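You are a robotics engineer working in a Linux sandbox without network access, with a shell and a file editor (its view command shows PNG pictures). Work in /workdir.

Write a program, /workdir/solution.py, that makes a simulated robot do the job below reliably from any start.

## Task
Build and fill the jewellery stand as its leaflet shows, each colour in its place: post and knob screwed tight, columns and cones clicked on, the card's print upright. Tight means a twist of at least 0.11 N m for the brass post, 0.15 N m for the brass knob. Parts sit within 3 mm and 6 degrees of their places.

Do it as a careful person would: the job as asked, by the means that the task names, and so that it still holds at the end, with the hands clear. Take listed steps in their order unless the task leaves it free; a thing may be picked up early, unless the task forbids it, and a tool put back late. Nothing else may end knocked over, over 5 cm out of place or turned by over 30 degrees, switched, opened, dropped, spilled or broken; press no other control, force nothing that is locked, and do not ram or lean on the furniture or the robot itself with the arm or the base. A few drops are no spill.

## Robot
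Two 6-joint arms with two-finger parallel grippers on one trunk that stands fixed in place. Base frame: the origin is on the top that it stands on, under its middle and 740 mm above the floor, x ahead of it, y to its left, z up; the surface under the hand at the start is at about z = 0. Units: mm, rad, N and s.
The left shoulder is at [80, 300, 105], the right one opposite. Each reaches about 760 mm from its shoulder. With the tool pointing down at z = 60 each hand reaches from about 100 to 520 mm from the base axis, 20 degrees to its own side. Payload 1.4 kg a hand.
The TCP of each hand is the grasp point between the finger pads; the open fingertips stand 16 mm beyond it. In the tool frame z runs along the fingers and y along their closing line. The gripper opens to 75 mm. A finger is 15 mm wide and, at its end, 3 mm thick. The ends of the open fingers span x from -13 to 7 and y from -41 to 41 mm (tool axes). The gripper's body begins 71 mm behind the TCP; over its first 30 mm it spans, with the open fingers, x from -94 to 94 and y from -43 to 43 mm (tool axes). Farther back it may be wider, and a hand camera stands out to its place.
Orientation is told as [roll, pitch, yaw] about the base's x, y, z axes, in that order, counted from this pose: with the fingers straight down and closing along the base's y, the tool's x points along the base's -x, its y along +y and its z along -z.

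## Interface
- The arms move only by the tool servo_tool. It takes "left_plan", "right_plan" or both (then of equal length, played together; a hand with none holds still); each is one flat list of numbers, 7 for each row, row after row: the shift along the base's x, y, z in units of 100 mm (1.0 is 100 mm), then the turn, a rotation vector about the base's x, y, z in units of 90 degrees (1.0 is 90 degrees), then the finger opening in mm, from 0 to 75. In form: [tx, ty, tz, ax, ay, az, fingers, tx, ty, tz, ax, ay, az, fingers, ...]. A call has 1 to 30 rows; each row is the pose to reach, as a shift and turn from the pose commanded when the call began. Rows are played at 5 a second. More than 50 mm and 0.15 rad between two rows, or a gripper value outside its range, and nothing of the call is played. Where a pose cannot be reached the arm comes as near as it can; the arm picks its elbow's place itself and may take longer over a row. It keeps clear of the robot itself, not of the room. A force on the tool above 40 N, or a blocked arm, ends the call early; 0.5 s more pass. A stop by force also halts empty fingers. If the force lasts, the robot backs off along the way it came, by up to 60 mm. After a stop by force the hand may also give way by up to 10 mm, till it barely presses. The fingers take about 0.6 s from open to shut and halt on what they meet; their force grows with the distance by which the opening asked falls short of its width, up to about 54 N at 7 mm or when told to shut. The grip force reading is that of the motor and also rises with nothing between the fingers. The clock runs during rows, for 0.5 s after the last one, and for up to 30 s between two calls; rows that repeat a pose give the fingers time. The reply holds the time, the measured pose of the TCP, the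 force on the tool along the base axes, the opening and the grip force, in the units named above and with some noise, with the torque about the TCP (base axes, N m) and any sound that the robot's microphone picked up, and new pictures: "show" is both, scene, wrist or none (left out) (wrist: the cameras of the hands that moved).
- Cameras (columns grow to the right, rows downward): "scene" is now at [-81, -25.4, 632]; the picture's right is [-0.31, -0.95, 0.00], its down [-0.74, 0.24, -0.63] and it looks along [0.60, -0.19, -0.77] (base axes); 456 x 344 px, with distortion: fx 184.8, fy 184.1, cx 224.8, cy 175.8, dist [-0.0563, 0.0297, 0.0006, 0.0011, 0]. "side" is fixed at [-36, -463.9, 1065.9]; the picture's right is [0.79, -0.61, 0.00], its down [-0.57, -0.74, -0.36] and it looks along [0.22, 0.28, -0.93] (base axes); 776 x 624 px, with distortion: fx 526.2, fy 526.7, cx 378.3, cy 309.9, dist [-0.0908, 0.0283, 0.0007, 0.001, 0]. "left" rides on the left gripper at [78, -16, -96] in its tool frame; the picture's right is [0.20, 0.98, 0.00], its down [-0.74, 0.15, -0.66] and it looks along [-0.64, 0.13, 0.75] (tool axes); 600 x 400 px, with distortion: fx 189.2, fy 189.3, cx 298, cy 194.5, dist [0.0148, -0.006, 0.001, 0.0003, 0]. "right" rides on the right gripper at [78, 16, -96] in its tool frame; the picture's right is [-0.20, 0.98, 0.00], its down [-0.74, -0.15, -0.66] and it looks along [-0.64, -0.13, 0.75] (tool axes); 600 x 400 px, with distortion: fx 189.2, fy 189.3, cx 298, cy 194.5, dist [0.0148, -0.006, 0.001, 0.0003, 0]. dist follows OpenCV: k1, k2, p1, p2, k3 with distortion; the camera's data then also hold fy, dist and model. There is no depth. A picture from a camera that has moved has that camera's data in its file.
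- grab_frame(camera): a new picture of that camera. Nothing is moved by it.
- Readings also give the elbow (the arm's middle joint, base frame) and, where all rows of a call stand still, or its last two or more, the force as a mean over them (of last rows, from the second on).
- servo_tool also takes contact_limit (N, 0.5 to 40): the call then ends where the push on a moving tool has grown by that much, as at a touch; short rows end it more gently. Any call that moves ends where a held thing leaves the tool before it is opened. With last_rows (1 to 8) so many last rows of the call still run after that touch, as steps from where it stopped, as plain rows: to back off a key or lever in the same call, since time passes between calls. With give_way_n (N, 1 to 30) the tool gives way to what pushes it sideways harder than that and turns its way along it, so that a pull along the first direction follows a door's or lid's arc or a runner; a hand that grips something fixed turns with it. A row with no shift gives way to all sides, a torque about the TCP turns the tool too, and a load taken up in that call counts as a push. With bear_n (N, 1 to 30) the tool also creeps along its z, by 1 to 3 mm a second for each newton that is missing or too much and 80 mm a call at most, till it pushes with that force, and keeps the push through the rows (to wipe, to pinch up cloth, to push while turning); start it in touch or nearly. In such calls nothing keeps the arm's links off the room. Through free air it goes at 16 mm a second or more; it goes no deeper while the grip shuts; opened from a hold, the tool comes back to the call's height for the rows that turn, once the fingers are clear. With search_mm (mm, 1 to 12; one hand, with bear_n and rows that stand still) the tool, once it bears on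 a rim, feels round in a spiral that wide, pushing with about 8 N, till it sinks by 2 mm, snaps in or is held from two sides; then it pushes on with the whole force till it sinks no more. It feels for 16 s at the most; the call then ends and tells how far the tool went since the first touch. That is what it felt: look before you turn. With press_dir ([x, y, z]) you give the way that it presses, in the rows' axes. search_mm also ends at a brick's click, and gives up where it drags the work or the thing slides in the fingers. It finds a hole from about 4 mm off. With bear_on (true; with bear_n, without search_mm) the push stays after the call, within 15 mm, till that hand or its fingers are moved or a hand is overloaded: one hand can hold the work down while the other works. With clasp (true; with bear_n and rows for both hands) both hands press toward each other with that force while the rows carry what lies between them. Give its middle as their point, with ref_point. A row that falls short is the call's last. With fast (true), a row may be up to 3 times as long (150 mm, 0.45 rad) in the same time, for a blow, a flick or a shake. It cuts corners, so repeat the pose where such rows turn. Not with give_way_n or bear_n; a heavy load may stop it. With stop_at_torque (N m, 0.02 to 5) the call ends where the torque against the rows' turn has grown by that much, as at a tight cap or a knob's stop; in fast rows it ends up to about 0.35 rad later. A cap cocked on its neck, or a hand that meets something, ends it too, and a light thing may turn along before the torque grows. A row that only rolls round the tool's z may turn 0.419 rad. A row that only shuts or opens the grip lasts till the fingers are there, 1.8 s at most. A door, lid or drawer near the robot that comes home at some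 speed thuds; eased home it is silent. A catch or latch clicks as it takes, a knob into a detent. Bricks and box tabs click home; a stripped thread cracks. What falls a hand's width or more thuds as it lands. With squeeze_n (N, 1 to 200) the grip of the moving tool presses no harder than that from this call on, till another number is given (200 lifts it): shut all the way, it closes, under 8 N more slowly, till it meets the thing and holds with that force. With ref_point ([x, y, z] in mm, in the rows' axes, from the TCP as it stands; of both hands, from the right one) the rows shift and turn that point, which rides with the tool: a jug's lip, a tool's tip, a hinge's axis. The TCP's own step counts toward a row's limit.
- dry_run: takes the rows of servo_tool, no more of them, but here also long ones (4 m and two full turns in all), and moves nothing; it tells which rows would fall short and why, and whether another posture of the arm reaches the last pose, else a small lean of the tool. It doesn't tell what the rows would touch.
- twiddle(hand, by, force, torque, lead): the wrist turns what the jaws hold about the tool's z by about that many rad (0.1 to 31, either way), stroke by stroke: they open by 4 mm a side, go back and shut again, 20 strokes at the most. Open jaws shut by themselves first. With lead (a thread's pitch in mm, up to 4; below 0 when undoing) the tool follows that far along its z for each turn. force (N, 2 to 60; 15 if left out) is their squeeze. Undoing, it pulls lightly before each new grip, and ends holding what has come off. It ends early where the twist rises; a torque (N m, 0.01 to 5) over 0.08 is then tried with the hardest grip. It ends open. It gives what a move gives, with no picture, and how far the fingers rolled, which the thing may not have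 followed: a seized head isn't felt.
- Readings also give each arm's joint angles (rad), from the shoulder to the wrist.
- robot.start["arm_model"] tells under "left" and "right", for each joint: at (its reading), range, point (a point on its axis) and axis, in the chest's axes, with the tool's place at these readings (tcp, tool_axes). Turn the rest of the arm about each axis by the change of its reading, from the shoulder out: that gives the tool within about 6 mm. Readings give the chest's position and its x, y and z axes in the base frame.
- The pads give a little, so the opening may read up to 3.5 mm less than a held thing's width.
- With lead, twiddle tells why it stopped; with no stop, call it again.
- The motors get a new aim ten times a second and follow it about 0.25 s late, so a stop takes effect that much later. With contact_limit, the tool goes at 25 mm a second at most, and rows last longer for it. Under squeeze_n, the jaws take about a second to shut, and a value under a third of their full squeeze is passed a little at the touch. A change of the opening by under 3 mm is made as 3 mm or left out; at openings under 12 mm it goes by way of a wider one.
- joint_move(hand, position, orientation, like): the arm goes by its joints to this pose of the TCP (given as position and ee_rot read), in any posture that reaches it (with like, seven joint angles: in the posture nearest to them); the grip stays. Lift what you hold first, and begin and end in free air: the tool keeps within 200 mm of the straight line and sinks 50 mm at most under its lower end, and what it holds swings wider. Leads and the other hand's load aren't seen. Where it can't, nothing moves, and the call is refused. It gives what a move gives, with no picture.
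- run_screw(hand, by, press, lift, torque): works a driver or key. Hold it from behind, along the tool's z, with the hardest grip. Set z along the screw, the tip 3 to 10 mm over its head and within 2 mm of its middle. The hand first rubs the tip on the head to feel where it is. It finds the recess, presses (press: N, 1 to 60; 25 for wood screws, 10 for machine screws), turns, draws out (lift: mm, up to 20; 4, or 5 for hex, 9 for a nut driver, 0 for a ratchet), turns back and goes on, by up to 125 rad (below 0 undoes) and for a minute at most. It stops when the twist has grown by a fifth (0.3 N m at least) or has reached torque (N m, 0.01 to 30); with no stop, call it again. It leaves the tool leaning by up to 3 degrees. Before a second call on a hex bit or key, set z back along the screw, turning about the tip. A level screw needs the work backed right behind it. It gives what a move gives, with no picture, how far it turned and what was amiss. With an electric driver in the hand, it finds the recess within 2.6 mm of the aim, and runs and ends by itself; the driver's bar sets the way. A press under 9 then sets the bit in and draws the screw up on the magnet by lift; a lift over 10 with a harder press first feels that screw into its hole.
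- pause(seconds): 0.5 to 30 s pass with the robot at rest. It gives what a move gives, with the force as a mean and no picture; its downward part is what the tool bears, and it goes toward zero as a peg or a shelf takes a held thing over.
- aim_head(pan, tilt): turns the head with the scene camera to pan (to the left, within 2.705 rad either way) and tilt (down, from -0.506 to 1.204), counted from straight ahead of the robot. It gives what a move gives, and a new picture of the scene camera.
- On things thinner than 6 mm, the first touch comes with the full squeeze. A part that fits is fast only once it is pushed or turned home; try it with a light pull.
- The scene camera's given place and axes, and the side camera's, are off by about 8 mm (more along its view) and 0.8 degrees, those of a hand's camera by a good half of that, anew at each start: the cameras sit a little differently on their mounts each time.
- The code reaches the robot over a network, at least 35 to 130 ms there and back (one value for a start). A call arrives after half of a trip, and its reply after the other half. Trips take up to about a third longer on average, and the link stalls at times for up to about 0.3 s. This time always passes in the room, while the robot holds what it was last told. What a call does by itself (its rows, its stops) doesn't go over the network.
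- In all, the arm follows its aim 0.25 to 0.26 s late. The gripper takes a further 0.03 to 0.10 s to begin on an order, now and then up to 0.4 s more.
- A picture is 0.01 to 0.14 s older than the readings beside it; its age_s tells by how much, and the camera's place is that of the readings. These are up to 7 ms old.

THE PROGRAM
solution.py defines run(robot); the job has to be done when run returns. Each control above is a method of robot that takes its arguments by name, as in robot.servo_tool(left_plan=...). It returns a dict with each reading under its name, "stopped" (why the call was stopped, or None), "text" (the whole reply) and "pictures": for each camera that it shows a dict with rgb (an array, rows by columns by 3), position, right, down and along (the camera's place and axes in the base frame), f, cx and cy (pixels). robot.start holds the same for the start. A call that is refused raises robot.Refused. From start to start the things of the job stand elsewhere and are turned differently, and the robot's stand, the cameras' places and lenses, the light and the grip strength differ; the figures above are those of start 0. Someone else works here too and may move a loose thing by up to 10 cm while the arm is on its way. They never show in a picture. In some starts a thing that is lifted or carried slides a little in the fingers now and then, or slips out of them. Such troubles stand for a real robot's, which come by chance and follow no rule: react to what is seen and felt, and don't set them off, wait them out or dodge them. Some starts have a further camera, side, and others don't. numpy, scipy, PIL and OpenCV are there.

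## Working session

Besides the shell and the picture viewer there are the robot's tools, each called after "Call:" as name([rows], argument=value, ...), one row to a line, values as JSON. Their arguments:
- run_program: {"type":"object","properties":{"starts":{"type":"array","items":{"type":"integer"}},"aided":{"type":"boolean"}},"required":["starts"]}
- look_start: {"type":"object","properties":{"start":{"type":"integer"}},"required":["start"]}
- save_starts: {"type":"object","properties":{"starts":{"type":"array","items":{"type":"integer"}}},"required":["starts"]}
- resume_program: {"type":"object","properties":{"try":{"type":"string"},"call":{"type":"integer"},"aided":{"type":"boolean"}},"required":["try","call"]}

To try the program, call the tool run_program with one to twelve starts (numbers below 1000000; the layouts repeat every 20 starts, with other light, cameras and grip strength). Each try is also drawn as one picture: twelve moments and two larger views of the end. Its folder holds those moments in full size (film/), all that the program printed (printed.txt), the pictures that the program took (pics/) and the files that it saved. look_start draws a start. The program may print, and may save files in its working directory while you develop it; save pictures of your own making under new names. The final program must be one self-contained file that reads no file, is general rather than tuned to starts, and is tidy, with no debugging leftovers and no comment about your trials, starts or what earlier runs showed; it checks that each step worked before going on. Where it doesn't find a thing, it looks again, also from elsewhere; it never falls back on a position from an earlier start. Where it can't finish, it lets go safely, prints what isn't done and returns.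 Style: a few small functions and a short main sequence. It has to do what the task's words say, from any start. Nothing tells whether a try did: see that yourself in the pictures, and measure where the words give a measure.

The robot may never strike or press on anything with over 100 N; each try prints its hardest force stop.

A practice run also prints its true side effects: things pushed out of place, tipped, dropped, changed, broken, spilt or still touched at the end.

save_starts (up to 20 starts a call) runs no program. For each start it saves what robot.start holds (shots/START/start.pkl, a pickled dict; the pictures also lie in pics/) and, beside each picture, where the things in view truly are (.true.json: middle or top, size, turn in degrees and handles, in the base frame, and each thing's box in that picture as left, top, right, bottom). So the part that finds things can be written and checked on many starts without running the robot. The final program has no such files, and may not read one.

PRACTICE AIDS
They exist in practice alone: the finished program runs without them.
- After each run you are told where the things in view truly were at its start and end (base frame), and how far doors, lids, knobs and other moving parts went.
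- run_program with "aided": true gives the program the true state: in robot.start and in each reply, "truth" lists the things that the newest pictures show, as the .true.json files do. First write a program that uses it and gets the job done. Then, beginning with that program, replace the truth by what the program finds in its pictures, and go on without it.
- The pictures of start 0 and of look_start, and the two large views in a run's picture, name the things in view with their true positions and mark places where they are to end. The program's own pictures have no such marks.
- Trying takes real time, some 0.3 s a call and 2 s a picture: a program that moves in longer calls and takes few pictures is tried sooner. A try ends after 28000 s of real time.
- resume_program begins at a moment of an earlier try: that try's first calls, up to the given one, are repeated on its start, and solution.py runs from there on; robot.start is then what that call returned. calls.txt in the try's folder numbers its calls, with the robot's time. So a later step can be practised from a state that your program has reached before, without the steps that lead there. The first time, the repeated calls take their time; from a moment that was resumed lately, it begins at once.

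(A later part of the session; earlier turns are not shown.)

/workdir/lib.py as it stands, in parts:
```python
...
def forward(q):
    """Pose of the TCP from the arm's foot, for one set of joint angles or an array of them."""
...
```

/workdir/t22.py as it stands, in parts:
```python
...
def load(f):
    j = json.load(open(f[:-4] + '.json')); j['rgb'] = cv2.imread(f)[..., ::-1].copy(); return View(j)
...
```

```bash
cd /workdir && ls runs/026_start111 && python3 - <<'E'
import json,glob
f=sorted(glob.glob('shots/0/pics/*side*.true.json') or glob.glob('shots/0/**/*.true.json',recursive=True))[0]
d=json.load(open(f))
print(f)
for t in (d if isinstance(d,list) else d.get('things',d)):
    print(str(t)[:220])
E
grep -n "bangle" -A22 runs/026_start111/dbg.txt | grep -v "gauge\|sink\|sight\|found" | sed -n 1,200p | cut -c1-200
```

```text
calls.txt
dbg.txt
film
film.png
moves.pkl
pics
printed.txt
solution.py
views.pkl
shots/0/pics/000_side.true.json
{'name': 'marble base', 'centre': [284.0, -228.0, 19.0], 'size': [300.0, 170.0, 38.0], 'yaw': -83.0, 'tilt': 0, 'foot_top_z': [0.0, 38.0], 'box': [354, 250, 509, 375]}
{'name': 'red bangle', 'centre': [440.0, -31.0, 8.0], 'size': [70.0, 70.0, 16.0], 'yaw': -179.0, 'tilt': 0, 'foot_top_z': [0.0, 16.0], 'box': [412, 205, 443, 233]}
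{'name': 'yellow bangle', 'centre': [246.0, -14.0, 8.0], 'size': [70.0, 70.0, 16.0], 'yaw': 174.0, 'tilt': 0, 'foot_top_z': [0.0, 16.0], 'box': [341, 245, 372, 274]}
{'name': 'green bangle', 'centre': [348.0, 115.0, 8.0], 'size': [70.0, 70.0, 16.0], 'yaw': -167.0, 'tilt': 0, 'foot_top_z': [0.0, 16.0], 'box': [344, 183, 374, 211]}
{'name': 'blue bangle', 'centre': [155.0, 117.0, 8.0], 'size': [70.0, 70.0, 16.0], 'yaw': 171.0, 'tilt': 0, 'foot_top_z': [0.0, 16.0], 'box': [275, 226, 306, 255]}
{'name': 'white bangle', 'centre': [536.0, 25.0, 8.0], 'size': [70.0, 70.0, 16.0], 'yaw': 177.0, 'tilt': 0, 'foot_top_z': [0.0, 16.0], 'box': [429, 169, 459, 196]}
{'name': 'purple bangle', 'centre': [351.0, 21.0, 8.0], 'size': [70.0, 70.0, 16.0], 'yaw': 177.0, 'tilt': 0, 'foot_top_z': [0.0, 16.0], 'box': [369, 210, 399, 238]}
{'name': 'gold ring', 'centre': [272.0, 124.0, 5.0], 'size': [24.0, 23.0, 10.0], 'yaw': 162.0, 'tilt': 0, 'foot_top_z': [0.0, 10.0], 'box': [326, 207, 336, 217]}
{'name': 'pink ring', 'centre': [446.0, 106.0, 5.0], 'size': [24.0, 23.0, 10.0], 'yaw': 150.0, 'tilt': 0, 'foot_top_z': [0.0, 10.0], 'box': [389, 174, 398, 184]}
{'name': 'teal ring', 'centre': [152.0, 208.0, 5.0], 'size': [24.0, 23.0, 10.0], 'yaw': -168.0, 'tilt': 0, 'foot_top_z': [0.0, 10.0], 'box': [263, 210, 274, 220]}
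{'name': 'trinket dish', 'centre': [305.0, -525.0, 8.0], 'size': [72.0, 72.0, 16.0], 'yaw': -170.0, 'tilt': 0, 'foot_top_z': [0.0, 17.0]}
{'name': 'price card', 'centre': [164.0, -647.0, 31.0], 'size': [60.0, 3.0, 45.0], 'yaw': -117.0, 'tilt': 0, 'foot_top_z': [8.0, 53.0], 'box': [517, 504, 533, 538]}
{'name': 'bangle column', 'centre': [446.0, -439.0, 41.0], 'size': [50.0, 50.0, 82.0], 'yaw': -54.0, 'tilt': 0, 'foot_top_z': [0.0, 82.0], 'box': [539, 330, 574, 363]}
{'name': 'bangle column', 'centre': [391.0, -604.0, 41.0], 'size': [50.0, 50.0, 82.0], 'yaw': -88.0, 'tilt': 0, 'foot_top_z': [0.0, 82.0], 'box': [583, 411, 614, 440]}
{'name': 'ring cone', 'centre': [155.0, -427.0, 22.0], 'size': [28.0, 27.0, 44.0], 'yaw': -103.0, 'tilt': 0, 'foot_top_z': [0.0, 44.0], 'box': [437, 424, 452, 439]}
{'name': 'ring cone', 'centre': [311.0, -429.0, 22.0], 'size': [28.0, 27.0, 44.0], 'yaw': -114.0, 'tilt': 0, 'foot_top_z': [0.0, 44.0], 'box': [495, 379, 509, 389]}
35-  reach 0 lack 0 [ 200.5 -518.8  215. ] yaw -1.00 lean 0.50 top 221
36-  reach 0 lack 0 [250.8 139.4 226.2] yaw -0.77 lean 0.30 top 226
37-  reach 0 lack 0 [318.6 137.8 191.2] yaw -1.37 lean 0.30 top 191
38-  reach 0 lack 0 [232.3  54.8 191.2] yaw 0.13 lean 0.30 top 191
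39-  reach 0 lack 0 [315.1  77.6 136.5] yaw -0.77 lean 0.15 top 137
40-  reach 0 lack 0 [172.5 161.  166.5] yaw -0.98 lean 0.15 top 167
41-  reach 0 lack 0 [368.5 222.3 204.1] yaw -0.30 lean 0.28 top 204
79-  reach 0 lack 0 [314.8 351.7 215. ] yaw 0.20 lean 0.50 top 218
80-  reach 0 lack 0 [ 252.6 -611.8  215.1] yaw -0.98 lean 0.28 top 218
81-pick post right [ 318.3 -689.     9.5] tilt 0.01 cost 1.2 t101
82-  reach 0 lack 0 [ 317.6 -687.9  100.1] yaw -1.05 lean 0.40 top 145
85-  settled 0 [-0.7  0.1 -1. ] [ -0.1 -10.8   2.9  -2.5  -1.4   2.2]
86-  settled 0 [-1.4 -0.1  0.3] [ -0.1 -10.8   2.9  -2.5  -1.4   2.2]
87-  down [ 0.5 -1.3 -0.5] t109 F[4.5, -5.8, 1.8] M[0.03, 0.0, -0.03] w50.0 f0 
88-  shut t111 F[5.0, -6.2, 1.7] M[0.08, 0.02, 0.0] w20.7 f52 
89-  held [110] [149] [  1.2  -0.9  -1.4 -22.    8.2   9.1]  [108] [  2.6  -0.6  -3.5 -20.4  -6.5   8.1] w 20.7
90-put post t113
91-  reach 0 lack 0 [ 367.1 -235.3  108. ] yaw 0.26 lean 0.39 top 227
93-  held [140] [149] [  0.7  -0.7  -1.2 -19.9   8.1   8.2]  [137] [  2.   -0.4  -2.7 -18.2  -6.1   7.2] w 20.7
95-  held [129] [148] [  0.7  -0.6  -1.2 -18.8   7.9   7.7]  [129] [  2.1  -0.4  -2.7 -17.1  -5.9   6.7] w 20.7
96-  settled 4 [-0.6  0.2 -0.4] [-1.9 -6.7 -8.   1.9  1.5  1.2]
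99-  peck (0, 0) at [-2.7  0.9 11. ] depth -0.6 t129 F[-0.7, -0.8, 7.6] M[0.03, 0.24, 0.02] w20.7 f51 
--
358:pick red bangle right [446.3  -4.1  -1.8] tilt 0.00 cost 1.6 t818
359-  reach 0 lack 0 [444.5  -5.2  16.6] yaw 0.52 lean 0.20 top 47
362-  settled 2 [-0.  -0.7 -0.7] [-2.  -7.8 -5.5  2.  -5.2  0.8]
373-  floor 0.5
374-  settled 4 [-1.6  0.  -0.3] [ 1.  -1.4  6.1 -3.5 -4.6  1.6]
375-  down [1.4 0.8 0. ] t846 F[0.4, 0.9, 1.5] M[0.05, -0.02, 0.07] w75.1 f0 
376-  shut t848 F[5.9, 3.6, 4.9] M[0.07, 0.12, 0.06] w67.7 f50 
377-  held [178] [205] [-0.4 -0.4  0.7 -4.2 -8.3  1.7]  [176] [-0.4 -0.4  0.8 -4.  -8.9  1.7] w 67.7
378:put red bangle t849
379-  reach 0 lack 0 [ 359.1 -138.1   36.7] yaw 0.79 lean 0.19 top 165
381-  held [182] [207] [ -0.8  -0.2   1.1   2.9 -10.3  -0.1]  [181] [ -0.8  -0.2   1.2   2.7 -11.6  -0. ] w 67.7
383-  held [174] [202] [-0.8 -0.3  0.8  0.2 -2.5  0.6]  [174] [-0.9 -0.3  0.9  0.1 -3.1  0.7] w 67.7
384-  settled 2 [ 0.5 -0.1 -0. ] [ 0.5  0.6 -2.7 -5.3 -1.1  2. ]
394-  laid [ 1.3 -0.  -0.6] t871 F[-0.1, 1.8, 7.8] M[-0.2, 0.07, -0.04] w67.7 f51 
396-  held [85] [107] [ 0.5 -0.7 -1.3 14.5 -0.3 -1.4]  [87] [ 0.5 -0.7 -1.5 15.5 -2.9 -1.6] w 67.7
397-  second [ 1.5  1.7 -1.5] felt 0.4 yaw 2.39
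398-  settled 2 [0.5 0.4 0.3] [-0.9  2.  -7.  -1.2 -1.6  2. ]
399-  centred [0.5 0.4 1.8] t875 F[-2.8, -2.8, 0.2] M[-0.06, 0.01, -0.05] w67.7 f51 
401:  placed red bangle [187] [225] [ -1.1  -0.1  -0.8  -4.6 -10.4   0.1]
402-  reach 0 lack 0 [182.   18.4 215.1] yaw 1.24 lean 0.28 top 219
403:pick blue bangle right [202.4 125.4  -0.4] tilt 0.00 cost 1.7 t884
404-  reach 0 lack 0 [201.9 123.4  18. ] yaw 1.31 lean 0.20 top 47
407-  settled 4 [0.4 0.2 2. ] [-0.4 -3.3 -3.9  0.9  0.4 -0.8]
417-  floor 1.1
418-  settled 1 [ 0.1 -0.2 -2.5] [ 0.5 -2.  -3.9  9.9  1.  -0.8]
419-  down [ 0.7 -0.2  2.4] t909 F[1.3, 4.4, 0.8] M[0.11, 0.04, 0.04] w75.1 f0 
420-  shut t911 F[3.8, 7.0, 0.5] M[0.08, 0.03, 0.03] w68.3 f51 
421-  held [137] [199] [ -2.   -0.8   1.1 -11.6 -23.4   3.2]  [139] [ -2.1  -0.9   1.3 -11.7 -25.5   3.2] w 68.3
422:put blue bangle t913
423-  reach 0 lack 0 [ 354.1 -330.8   34.6] yaw -0.79 lean 0.18 top 204
425-  held [177] [196] [ -2.3  -0.7   1.3  -7.7 -10.4   2.5]  [177] [ -2.5  -0.7   1.5  -6.7 -12.3   2.2] w 68.3
427-  held [168] [193] [ -2.6  -0.6   1.7  -5.5 -13.3   1.8]  [167] [ -2.7  -0.6   1.9  -5.  -15.1   1.7] w 68.3
428-  settled 1 [ 0.8 -0.1  1.3] [ 1.5  0.6 -6.9 -0.3  0.3 -0.8]
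437-  laid [ 1.  -0.4  1.9] t935 F[0.2, -0.2, 5.3] M[0.01, 0.12, -0.08] w68.3 f51 
439-  held [71] [97] [ -2.3  -0.8   1.   -4.6 -22.9   1.9]  [75] [ -2.5  -0.8   1.4  -7.8 -23.6   2.4] w 68.3
440-  second [ 0.  -0.3  0.4] felt 2.9 yaw 0.82
441-  settled 4 [1.8 0.2 0.3] [ 0.3 -1.8 -2.5 10.6  2.2  0.6]
442-  centred [1.8 0.2 1.8] t944 F[1.9, 1.3, 2.6] M[-0.13, 0.19, -0.01] w68.3 f51 
444:  placed blue bangle [186] [219] [-0.9  1.3 -0.4 -7.7 11.1 -0. ]
445-  reach 0 lack 0 [135.  -52.7 179.2] yaw 1.33 lean 0.15 top 194
446:pick yellow bangle right [136.2  10.3   0.7] tilt 0.01 cost 0.1 t956
447-  reach 0 lack 0 [135.7   8.3  19. ] yaw 1.31 lean 0.20 top 47
450-  settled 1 [ 0.1 -0.2 -1. ] [-5.7 -1.9  6.1 -6.4 -2.5 -3.4]
460-  floor 0.4
461-  settled 0 [-0.8 -1.1 -2.5] [-5.7 -1.9  6.1 -6.4 -2.5 -3.4]
462-  down [1.8 0.5 2.2] t975 F[1.1, 1.5, 11.7] M[-0.11, 0.2, 0.05] w75.1 f0 
463-  shut t977 F[1.3, 1.3, 11.6] M[-0.15, 0.21, 0.03] w68.3 f51 
464-  held [165] [203] [ 0.2 -0.6  0.5 -7.7 -5.9  2.6]  [167] [ 0.2 -0.6  0.5 -7.9 -6.3  2.6] w 68.3
465:put yellow bangle t979
466-  reach 0 lack 0 [ 360.3 -136.5   50.4] yaw 0.79 lean 0.18 top 162
468-  held [158] [200] [-0.4 -0.3  1.   1.1 -1.5  0.3]  [159] [-0.4 -0.3  1.   1.3 -2.4  0.3] w 68.3
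470-  held [151] [200] [-0.4 -0.3  1.1  0.4 -2.1  0.5]  [151] [-0.4 -0.3  1.1  0.3 -3.1  0.5] w 68.3
471-  settled 1 [-0.6 -0.3 -1.6] [ 2.4 -0.8 -5.1  1.6 -2.1  2. ]
481-  laid [ 0.4  0.7 -1. ] t1000 F[1.1, 0.8, 5.7] M[-0.14, 0.12, -0.02] w68.3 f51 
483-  held [71] [103] [ 0.7 -0.8 -0.6  8.5  6.  -0. ]  [71] [ 0.7 -0.8 -0.7  8.9  6.2 -0.1] w 68.3
484-  second [ 1.2  0.9 -0.4] felt -0.0 yaw 2.39
485-  settled 4 [-1.5 -0.8 -1.1] [-0.2 -0.9 -4.1  1.8 -1.1 -0.8]
486-  centred [-1.5 -0.8  0.4] t1008 F[1.2, 1.4, 1.8] M[0.03, 0.08, -0.01] w68.3 f51 
488:  placed yellow bangle [190] [227] [ 0.5 -2.  -0.1  5.7 -9.6 -0.1]
489-  reach 0 lack 0 [ 366.3 -170.8  140.9] yaw 1.30 lean 0.30 top 145
491:  placed yellow bangle [85] [119] [ 0.  -2.   0.   1.4 -2.5  0. ]
492-  reach 0 lack 0 [ 326.4 -136.3  140.9] yaw -0.30 lean 0.30 top 201
494:  placed yellow bangle [145] [191] [ 0.4 -2.7  0.3 -2.4 -5.8  0.2]
495:TROUBLE Trouble('the yellow bangle is not on its place') t1021
496-  reach 0 lack 0 [ 224.5 -271.8  206.9] yaw 0.25 lean 0.30 top 211
499:  placed yellow bangle [89] [150] [-0.4 -1.6 -0.2  5.  -3.3  0. ]
500-  reach 0 lack 0 [ 200.5 -518.8  215. ] yaw -1.00 lean 0.50 top 221
501-  reach 0 lack 0 [382.7 186.3 203.6] yaw -0.38 lean 0.28 top 204
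502:pick white bangle left [450.7 139.5  -1.2] tilt 0.00 cost 0.0 t1034
503-  reach 0 lack 0 [448.7 140.   17.1] yaw -0.26 lean 0.20 top 40
506-  settled 4 [ 0.1 -0.8  0.3] [ 0.4 -3.5 -1.9 -1.2 -0.9  0.9]
516-  floor -1.3
517-  settled 0 [-0.4 -0.8 -2.5] [ 0.4 -3.5 -1.9 -1.2 -0.9  0.9]
518-  down [ 0.7 -0.8  2.4] t1057 F[1.9, -1.7, 6.4] M[0.27, 0.07, 0.06] w74.8 f0 
519-  shut t1058 F[1.6, -1.4, 5.9] M[0.18, 0.06, 0.06] w68.3 f51 
520-  held [141] [185] [ 1.5  0.8  0.1 -0.4 -2.8 -1. ]  [143] [ 1.5  0.7  0.  -0.5 -2.2 -0.9] w 68.3
521:aside white bangle left [125.   0.   0.] gap 45 lean 0.20 left 0.00
522-  reach 0 lack 0 [124.    0.7  16.2] yaw -1.31 lean 0.20 top 89
523-  held [138] [188] [ 1.1  0.6  0.6  1.2 -3.5 -1.1]  [139] [ 1.1  0.6  0.6  1.2 -3.5 -1.2] w 68.3
529-  reach 0 lack 0 [314.8 351.7 215. ] yaw 0.20 lean 0.50 top 218
530-  reach 0 lack 0 [129.1 -53.6 179.2] yaw 1.35 lean 0.15 top 182
531:pick white bangle right [120.9   2.7   4.2] tilt 0.00 cost 0.8 t1087
532-  reach 0 lack 0 [120.4   0.7  22.6] yaw 1.31 lean 0.20 top 50
535-  settled 1 [-0.  -0.1  0.3] [ 0.6 -1.1 -1.4  3.7  1.7 -1.7]
545-  floor 0.0
546-  settled 1 [-0.2 -1.1 -2.1] [ 0.6 -1.1  1.2 -0.7  1.7 -1.7]
547-  down [ 1.6 -0.1  1.9] t1106 F[-0.4, -4.0, 0.4] M[0.06, 0.05, 0.04] w75.1 f0 
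548-  shut t1108 F[0.2, -5.0, 0.2] M[0.12, 0.06, 0.02] w67.7 f51 
549-  held [109] [197] [-0.7 -0.4  0.  -3.1 -9.3  1.4]  [109] [-0.7 -0.4  0.  -3.1 -9.7  1.4] w 67.7
550:put white bangle t1110
551-  reach 0 lack 0 [ 355.4 -331.3   50.1] yaw -0.79 lean 0.18 top 203
553-  held [101] [188] [ -0.5  -0.4   1.6 -21.9  53.    6. ]  [97] [ -0.5  -0.4   1.7 -21.4  53.7   6.1] w 67.7
555-  held [81] [189] [ -0.5  -0.5   1.  -14.4  28.2   4.2]  [82] [ -0.6  -0.6   1.3 -14.2  32.3   4.4] w 67.7
556-  settled 1 [-0.1 -0.2 -0.5] [ 4.6 -1.2 -4.  -2.1  4.6  1.3]
565-  laid [ 0.9 -1.3  0.3] t1132 F[3.2, 0.4, 6.9] M[0.12, 0.19, -0.05] w67.7 f51 
567-  held [78] [92] [-0.4 -0.5 -0.3 -6.8  2.8  2.3]  [78] [-0.4 -0.5 -0.3 -6.7  2.9  2.3] w 67.7
568-  second [ 0.5  0.5 -0.7] felt 1.3 yaw 0.82
569-  settled 2 [-0.4  0.1  0.1] [ 1.8 -4.5 -5.8  3.6  2.1 -1.8]
570-  centred [-0.4  0.1  1.6] t1137 F[-0.1, 0.0, -3.4] M[-0.05, -0.05, -0.03] w67.7 f51 
572:  placed white bangle [129] [145] [-0.3 -0.1  0.3 -8.7 16.7 -0.3]
573-  reach 0 lack 0 [ 200.5 -518.8  215. ] yaw -1.00 lean 0.50 top 221
574-  reach 0 lack 0 [308.  150.9 190.1] yaw -0.59 lean 0.15 top 190
575:pick green bangle left [343.1 112.5  -1.8] tilt 0.01 cost 0.0 t1150
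576-  reach 0 lack 0 [341.3 113.5  16.6] yaw -0.52 lean 0.20 top 41
579-  settled 2 [0.1 0.5 0.9] [ 1.8 -2.6 -4.7 -1.6  3.2  1.2]
588-  floor 1.8
589-  settled 1 [1.8 0.8 0.1] [ 1.8 -4.3 -2.2 -2.   3.2  1.2]
590-  down [-1.1  1.6  0.2] t1169 F[3.7, -2.6, -0.3] M[-0.09, -0.03, 0.05] w75.1 f0 
591-  shut t1171 F[1.6, -1.3, -0.3] M[-0.05, -0.02, 0.02] w68.0 f51 
592-  held [183] [194] [ -1.7   0.6   1.7   0.7 -12.4  -0.5]  [183] [ -1.8   0.6   1.9   0.7 -14.   -0.5] w 68.0
593:aside green bangle left [125.   0.   0.] gap 45 lean 0.19 left 0.00
594-  reach 0 lack 0 [123.6   2.7  19.8] yaw -1.31 lean 0.19 top 52
595-  held [176] [193] [-1.4  0.9  1.3  7.9 -6.4 -2.1]  [176] [-1.5  0.9  1.4  7.8 -7.7 -2.1] w 68.0
601-  reach 0 lack 0 [314.8 351.7 215. ] yaw 0.20 lean 0.50 top 218
602-  reach 0 lack 0 [127.7 -53.6 179.2] yaw 1.35 lean 0.15 top 182
603:pick green bangle right [119.    4.6   1.3] tilt 0.00 cost 0.1 t1198
604-  reach 0 lack 0 [118.4   2.5  19.7] yaw 1.31 lean 0.20 top 47
607-  settled 4 [0.1 0.7 1. ] [-3.7 -3.1 -6.9  2.5 -4.3  0.2]
616-  floor 2.1
617-  settled 1 [0.4 0.9 2.1] [-3.7  0.5 -5.8  2.4 -2.9  1.7]
618-  down [-1.3 -0.1 -1.8] t1220 F[0.2, 4.7, 0.8] M[0.02, -0.02, 0.01] w75.1 f0 
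619-  shut t1222 F[1.5, 1.8, 0.2] M[0.06, 0.03, 0.08] w68.3 f51 
620-  held [176] [216] [ -1.4  -0.8   1.3 -15.1  -9.5   3.5]  [175] [ -1.5  -0.8   1.4 -15.  -10.5   3.4] w 68.3
621:put green bangle t1224
622-  reach 0 lack 0 [ 360.6 -135.3   71.4] yaw 0.79 lean 0.19 top 167
624-  held [115] [216] [-2.  -0.2  2.  -5.7 -2.2  1.3]  [118] [-2.1 -0.2  2.2 -6.5 -4.2  1.4] w 68.3
626-  held [118] [214] [-1.9 -0.1  1.9 -1.9 -8.4  0.4]  [116] [ -2.   -0.1   2.2  -3.3 -11.1   0.7] w 68.3
627-  settled 1 [-0.2 -0.7 -2. ] [ 4.9  2.5 -9.1  2.5 -2.1  0.6]
638-  laid [ 1.   0.4 -1.6] t1246 F[-0.1, 1.1, 6.8] M[-0.13, 0.07, -0.05] w68.3 f50 
640-  held [77] [115] [ -1.   -0.2  -1.1 -16.8 -30.4   2.9]  [85] [   0.8    0.1   -7.5   -5.9 -125.9    0.5] w 68.3
641-  second [ 1.1  0.8 -2.2] felt -0.6 yaw 2.39
642-  settled 2 [-0.1  0.2  0.3] [ -2.5   2.7 -10.5   1.2  -2.4  -2.7]
643-  centred [-0.1  0.2  1.8] t1250 F[-4.9, -1.6, -1.2] M[0.03, -0.02, -0.08] w68.3 f51 
--
645:  placed green bangle [146] [218] [-1.3  0.4 -0.2 -5.4 -9.2  0.1]
646-  reach 0 lack 0 [308.1 -64.5 179.2] yaw 0.80 lean 0.15 top 183
647:pick purple bangle right [336.6 -19.   -2.9] tilt 0.00 cost 0.5 t1258
648-  reach 0 lack 0 [335.1 -20.4  15.5] yaw 0.79 lean 0.20 top 44
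651-  settled 4 [-0.3  1.   0.2] [ 0.1 -3.3 -4.1  3.3  1.5 -0.3]
661-  floor 0.7
662-  settled 1 [-0.5 -0.7 -1. ] [ 1.4 -6.1 -2.1 -0.4  3.3 -0.3]
663-  down [ 1.  -0.1  0.8] t1282 F[0.8, -0.9, -2.5] M[0.07, -0.02, 0.03] w75.1 f0 
664-  shut t1284 F[1.0, -0.5, -0.1] M[0.05, 0.0, 0.03] w67.7 f51 
665-  held [140] [198] [-1.4 -0.5  0.6 -3.2 -8.2  1.4]  [141] [-1.5 -0.5  0.8 -3.  -9.7  1.4] w 67.7
666:put purple bangle t1286
667-  reach 0 lack 0 [ 354.4 -330.6   67.7] yaw -0.79 lean 0.19 top 205
669-  held [172] [197] [-1.7 -0.7  1.  -5.   1.9  2.2]  [172] [-1.7 -0.7  1.  -4.8  1.2  2.1] w 67.7
671-  held [167] [197] [-1.5 -0.7  0.8 -6.7  3.7  2.6]  [168] [-1.6 -0.7  0.9 -6.2  2.8  2.5] w 67.7
672-  settled 1 [0.6 0.8 0.1] [ 1.  -2.3 -5.3  1.8  1.   3.2]
682-  laid [ 0.3  0.4 -0.8] t1308 F[0.0, -1.5, 5.1] M[-0.05, 0.09, -0.04] w67.7 f51 
684-  held [77] [95] [ -1.   -0.4  -0.3 -12.3  -1.3   3.1]  [77] [ -1.   -0.4  -0.2 -12.2  -0.8   3.1] w 67.7
685-  second [ 0.8 -0.  -0.2] felt 0.2 yaw 0.82
686-  settled 4 [ 1.   0.4 -0.2] [ 2.7 -8.2 -2.5  2.3  2.5  3.2]
687-  centred [1.  0.4 1.3] t1316 F[3.2, -1.1, -0.2] M[-0.04, 0.04, -0.05] w67.7 f51 
689:  placed purple bangle [190] [218] [-0.5  0.9 -0.2 -2.9 16.7  0. ]
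690-  reach 0 lack 0 [ 168.1 -318.9  119.6] yaw 0.84 lean 0.02 top 154
691-pick cone right [ 161.4 -304.5    0.4] tilt 0.00 cost 0.5 t1326
692-  reach 11 lack 1 [ 161.4 -304.5   40.9] yaw -0.79 lean 0.00 top 114
695-  settled 1 [-0.1  0.1 -0. ] [-1.6  8.2  1.6 -6.6 -2.  -4.2]
696-  settled 0 [-0.8  0.4 -0.5] [-1.6  8.2  1.6 -6.6 -2.  -4.2]
697-  down [ 0.9 -0.2  0.5] t1349 F[-0.4, 0.1, 2.2] M[0.01, 0.07, -0.06] w40.1 f0 
698-  shut t1351 F[1.2, -0.2, 3.6] M[-0.04, 0.0, -0.02] w12.6 f51 
699-  held [53] [56] [  0.6  -0.5  -0.4  13.4 -16.4   0.5]  [53] [  1.4  -0.4  -1.2  14.4 -27.4   0.7] w 12.6
700-put cone t1352
701-  reach 0 lack 0 [ 277.6 -121.2   57.7] yaw 1.05 lean -0.02 top 140
703-  held [52] [56] [  0.7  -0.5  -0.3  15.2 -19.3   0.6]  [50] [  1.6  -0.4  -1.2  16.1 -33.8   0.8] w 12.6
705-  held [52] [56] [  0.7  -0.5  -0.4  15.1 -17.6   0.6]  [50] [  1.6  -0.4  -1.2  16.  -33.2   0.8] w 12.6
706-  settled 1 [0.7 0.1 0.2] [-0.1 -2.1 -3.  -0.5  1.7 -3.4]
711-  peck (0, 0) at [0.5 0.3 2.2] depth 6.8 t1366 F[0.0, 0.9, 4.9] M[0.01, 0.03, 0.04] w12.6 f51 
```

```bash
cd /workdir && python3 an2.py 026; python3 an2.py 024; grep -h -B1 "centred" runs/02[46]_start*/dbg.txt | grep settled | awk '{print $2}' | sort | uniq -c; grep -h "settled" runs/02[46]_start*/dbg.txt | awk '{print $2}' | sort | uniq -c
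```

```text
red 13 mean [ 0.   1.7  0.4  0.8 -0.1  0.6 -0.2] sd [1.2 1.  0.5 1.7 0.9 0.8 0.6]
blue 11 mean [ 1.2  0.3  0.5 -0.3  0.6 -0.3 -0. ] sd [1.3 0.5 0.4 0.5 1.1 1.  0.6]
yellow 11 mean [-0.5  2.2  0.5 -0.2 -0.1  0.1  0.1] sd [0.5 0.7 0.7 1.1 1.1 0.7 0.5]
white 10 mean [ 1.1  0.5  0.1  0.2 -0.3  0.1 -0.3] sd [0.5 0.7 0.5 0.6 0.5 0.6 0.4]
green 10 mean [-0.5  1.2 -0.4  0.6  0.6  0.1  0.6] sd [0.7 0.8 0.5 0.6 0.8 0.3 0.3]
purple 12 mean [-0.6  1.1  0.  -0.4  0.3  0.   0.1] sd [0.4 0.5 0.3 1.1 0.9 0.6 0.6]
fwd [-0.  0.  1.] 0.8791733448807533
fwd vs second [-0.5  0.4  0.8] 0.8033924104721041
fwd vs both [-0.7  0.3  0.6  0.8] 0.752208275577405
lat [0.  0.4 1.2] 0.727850620074098 0.9904081978806252
red 10 mean [ 0.3  1.6  0.   0.8  0.2  0.2 -0. ] sd [1.4 1.  0.8 1.6 0.9 0.5 0.4]
blue 12 mean [0.2 0.4 0.3 1.  0.5 0.2 0. ] sd [1.1 0.7 0.7 0.7 1.  0.4 0.4]
yellow 12 mean [-0.6  2.6  0.3  0.2 -0.5  0.2 -0.2] sd [0.4 0.5 0.5 1.2 1.2 0.7 0.7]
white 10 mean [ 0.8  0.2  0.2 -0.1 -0.1 -0.1  0.1] sd [1.2 0.9 0.4 0.8 0.5 0.2 0.6]
green 11 mean [-0.4  1.1 -0.5 -0.7  0.2 -0.2  0. ] sd [0.7 0.6 0.5 0.7 0.5 0.5 0.3]
purple 10 mean [-0.6  1.1 -0.1  0.8  0.6 -0.   0.1] sd [0.6 0.9 0.4 0.6 0.6 0.4 0.5]
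fwd [0.3 0.1 1.4] 0.925342757588228
fwd vs second [ 0.3 -0.1  1.4] 0.9348332093166335
fwd vs both [0.2 0.2 0.  1.4] 0.9250070523221315
lat [0.1 0.3 1.2] 0.6183090801041474 0.9264955820047754
      4 0
     24 1
     36 2
     22 3
     46 4
    696 0
    582 1
    263 2
    149 3
    258 4
```

```bash
cd /workdir && cat > an6.py <<'E'
import pickle,sys,numpy as np
np.set_printoptions(precision=1,suppress=True,linewidth=220)
from lib import forward, friction
f=open(f'runs/{sys.argv[1]}/moves.pkl','rb'); M=[]
while True:
    try: M.append(pickle.load(f))
    except EOFError: break
name=sys.argv[2]
idx=[i for i,m in enumerate(M) if m[-1]==name]
for i in idx[-int(sys.argv[3]):]:
    side,touch,ok,start,path,way,at,aim,q,ang,bias,pace,held=M[i]
    print(i,touch,pace,'want',(path[-1]-start[1])*1e3,'way',way.astype(int),'moved',(q-start[1])*1e3,'err',(ang-path[-1])*1e3,'lag',(aim-q)*1e3,'miss',forward(ang)[0]-forward(path[-1])[0])
E
python3 an6.py 026_start111 "yellow bangle" 8; echo; python3 an6.py 026_start111 "blue bangle" 8;echo; python3 an6.py 026_start111 "purple bangle" 8
```

```text
292 True 5 want [ 0.5  8.8  4.7 -5.5 -3.4 -2.5] way [-1  1  1 -1  0 -1] moved [-0.6  2.4  4.1 -6.5 -0.1 -0.6] err [ 1.8 -7.9 -0.6  0.2  1.7  3.6] lag [ -5.7  24.7   9.  -10.1   5.6 -11.6] miss [0.2 0.7 2.8]
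293 True 5 want [  1.2   9.4   9.  -10.4  -3.3  -1.9] way [ 0  1  1 -1  0 -1] moved [-0.3 -0.3  1.3 -1.9 -0.4 -0.2] err [  1.4 -11.3  -7.7   9.7   1.2   3.4] lag [ -5.4  28.   16.1 -19.6   6.  -11.4] miss [0.3 0.7 5.6]
294 False 8 want [  1.4   0.6 -19.4  27.5  -2.9  -1.7] way [ 0  1 -1  1  0 -1] moved [  1.    2.4 -14.3  26.8   0.   -0.1] err [ 2.5  0.2  5.1 -2.   1.2  3.3] lag [ -6.4  16.6 -23.7  15.    6.  -11.3] miss [-1.4  0.2 -1.3]
295 False 40 want [ -0.4  -0.3   0.4 -10.3 -12.2  -0.9] way [-1  0  0 -1 -1 -1] moved [ -0.7   0.2  -9.2 -10.1  -9.3  -1.2] err [ 2.5 -1.1 -9.5  1.6  4.4  1.3] lag [ -6.4  16.3 -14.5 -10.3 -15.8 -11.3] miss [2.1 1.4 2.8]
296 False 40 want [ 0.3 -0.5  9.6 -0.3 -2.9  0.3] way [-1  0  1  0 -1  0] moved [-0.8  1.2  6.  -1.3 -7.7 -1.3] err [ 1.7  0.1 -3.7  0.3 -3.7  0. ] lag [ -7.2  15.2   9.   -9.  -10.8 -10. ] miss [0.3 1.6 0.9]
297 False 40 want [ 1.1 -1.7  3.6  1.   4.8  1.6] way [0 0 1 0 1 0] moved [-0.1 -1.2  6.6 -1.6  3.9  1.6] err [ 1.2 -1.1  3.  -1.3 -2.4  1.6] lag [ -7.1  16.3   4.6  -7.5   9.2 -11.6] miss [-0.9  0.5 -0.4]
298 False 40 want [ 1.2 -0.5 -3.   2.6  0.9  0. ] way [ 0  0 -1  0  1  0] moved [  0.3   0.4 -13.3  -0.6   2.3  -0.6] err [  1.6  -0.7 -10.3  -1.9  -0.1   1. ] lag [ -7.3  16.  -11.   -6.9   8.3 -11. ] miss [2.8 2.2 2.9]
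299 False 40 want [ 0.9 -0.9 10.3  3.2 -1.5  0.6] way [0 0 1 0 0 0] moved [-0.3  0.7 14.5  3.   2.5  0.2] err [1.2 0.  4.2 1.2 2.6 1.3] lag [ -7.1  15.3   7.8  -9.9   5.8 -11.3] miss [-1.4 -0.7 -1.1]

258 True 5 want [  3.6   2.3  12.1 -13.9   1.8  -1.3] way [ 0  1  1 -1  0 -1] moved [  1.8   2.7   6.5 -10.7   1.4   1.5] err [ 0.7 -1.2 -5.7  4.2  1.1  4.5] lag [ -5.8  17.9  12.3 -16.  -10.1 -15.3] miss [1.  0.1 1.7]
259 True 5 want [  1.8   3.7  13.7 -15.2   0.4  -2.8] way [ 0  1  1 -1  0 -1] moved [-1.   0.4  0.4 -0.8 -0.2 -0.9] err [ -0.6  -4.9 -13.3  15.4   0.9   3.5] lag [ -4.8  21.6  19.9 -27.2  -9.9 -14.3] miss [ 1.  -0.3  4.5]
260 False 8 want [ 2.8 -7.7 -9.6 19.4  0.6 -1.9] way [ 0 -1 -1  1  0 -1] moved [ -1.7  -2.8 -13.9  23.2  -3.4  -5.8] err [-2.8  6.6 -4.3  2.7 -2.7 -2.3] lag [ -3.2 -22.1 -16.2   8.5  -6.6  -8.5] miss [ 0.2 -0.5 -0.8]
261 False 40 want [ -0.3   5.    9.9 -12.9  -3.2   0.2] way [ 0  1  1 -1 -1  0] moved [  0.8   4.2   7.3 -15.8  -1.   -1.6] err [ 3.  -2.4 -2.5 -1.8  3.6 -0.2] lag [ -4.   15.1  11.7 -11.6 -12.6  -6.9] miss [1.4 0.1 1.3]
262 False 40 want [-1.1  0.8  2.5  2.9 -2.2  1.8] way [-1  1  1  0 -1  0] moved [-2.   2.1  2.  -3.8 -5.   0.1] err [ 1.9 -0.2 -0.6 -5.8 -1.4 -0.1] lag [-6.7 14.4 11.3 -7.8 -9.8 -7. ] miss [1.7 0.6 0.3]
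263 False 40 want [ 0.9 -1.3  0.6  6.7  2.8  1.6] way [0 0 0 1 0 0] moved [-0.5 -0.1 -0.2  2.  -1.2 -0.3] err [ 0.9 -0.4 -0.8 -5.8 -2.6 -0.4] lag [-6.3 14.6 11.5 16.6 -8.6 -6.8] miss [1.8 0.5 0.4]
264 False 40 want [ 1.4 -1.2  0.8  4.7  4.   1.9] way [0 0 0 1 1 0] moved [-0.1 -0.5  0.9 -0.9  2.7 -0.2] err [ 0.8 -0.9  0.1 -6.8 -2.7 -0.7] lag [-6.1 15.1 10.6 21.  10.9 -6.5] miss [1.7 0.4 0.3]
265 False 40 want [ 1.5 -0.7 -0.1  5.7  1.2  2.2] way [0 0 0 1 1 0] moved [-0.6 -0.  -0.4  0.4 -0.1 -0.6] err [-0.1 -1.  -0.3 -6.4 -2.8 -1.5] lag [-5.5 15.1 11.  24.7 12.6 -5.9] miss [1.7 0.1 0.4]

454 True 5 want [ -2.3   0.6   8.5 -10.7   3.2   0.5] way [ 0  1  1 -1  0  0] moved [  0.6  -0.7   8.2 -11.9   0.7   0.1] err [ 0.7 -3.  -0.4 -0.1 -0.8  1.3] lag [ 7.3 16.8  8.6 -9.6 -7.5 -8.1] miss [0.3 0.3 1. ]
455 True 5 want [ -2.9   3.9   9.7 -10.7   2.5   0.4] way [ 0  1  1 -1  0  0] moved [ 0.   0.2  0.6 -0.8  0.   0. ] err [ 0.7 -5.4 -9.1 11.  -0.8  1.3] lag [  7.3  19.2  17.3 -20.8  -7.5  -8.1] miss [0.3 0.4 3.8]
456 False 8 want [ -2.9  -2.7 -15.2  20.6   2.5   0.4] way [ 0  0 -1  1  0  0] moved [ 0.3  0.6 -6.2 17.   0.4 -0.4] err [ 1.1  1.6  9.  -4.8 -0.4  0.9] lag [  7.   18.6 -27.8  18.   -7.9  -7.7] miss [-1.5  0.6 -2.7]
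457 False 40 want [ -3.4   4.3 -10.1   1.8   4.5   0.3] way [ 0  1 -1  1  1  0] moved [  0.7   3.3 -12.4   8.1   5.7   0.5] err [ 2.3 -2.7 -2.3  5.5 -0.5  1.9] lag [  6.2  16.5 -21.9  10.9  10.8  -8.2] miss [-0.4  0.9  1.3]
458 False 40 want [-4.1  1.   2.4 -6.3 -1.1 -0.2] way [-1  1  1 -1  0  0] moved [-8.4  4.8 -0.1 -9.1  2.4 -2.9] err [-2.5  2.1 -2.6 -1.6  2.1 -1. ] lag [-3.8 13.3  6.7 -8.5  8.4 -5.3] miss [ 0.9 -1.3  0. ]
459 False 40 want [ 4.3 -3.8  2.5  2.7 -3.5  2.7] way [ 1 -1  1  0 -1  0] moved [ 6.5 -1.9 -0.4 -0.1 -7.  -0.6] err [-0.2  3.7 -3.  -1.7 -2.  -1.7] lag [  9.5 -21.7   8.6  -8.5  -6.2  -4.7] miss [ 1.1  0.1 -0.3]
460 False 40 want [-2.2 -1.9  2.9  2.8  3.5  3.3] way [ 0 -1  1  0  0  0] moved [ 0.3 -0.1 -0.3  0.4  0.1  0.3] err [ 0.3  3.5 -3.2 -1.3 -1.8 -1.3] lag [  9.2 -23.8  10.7  -8.9  -6.2  -5. ] miss [ 1.1  0.2 -0.2]
461 False 40 want [-2.6 -1.8  3.2  2.4  3.4  3. ] way [ 0 -1  1  0  0  0] moved [ 0.3 -0.4  0.5 -0.   0.1  0.3] err [ 0.6  3.1 -2.8 -1.3 -1.7 -1.1] lag [  8.9 -25.5  12.2  -8.9  -6.3  -5.3] miss [ 1.   0.3 -0.2]
```

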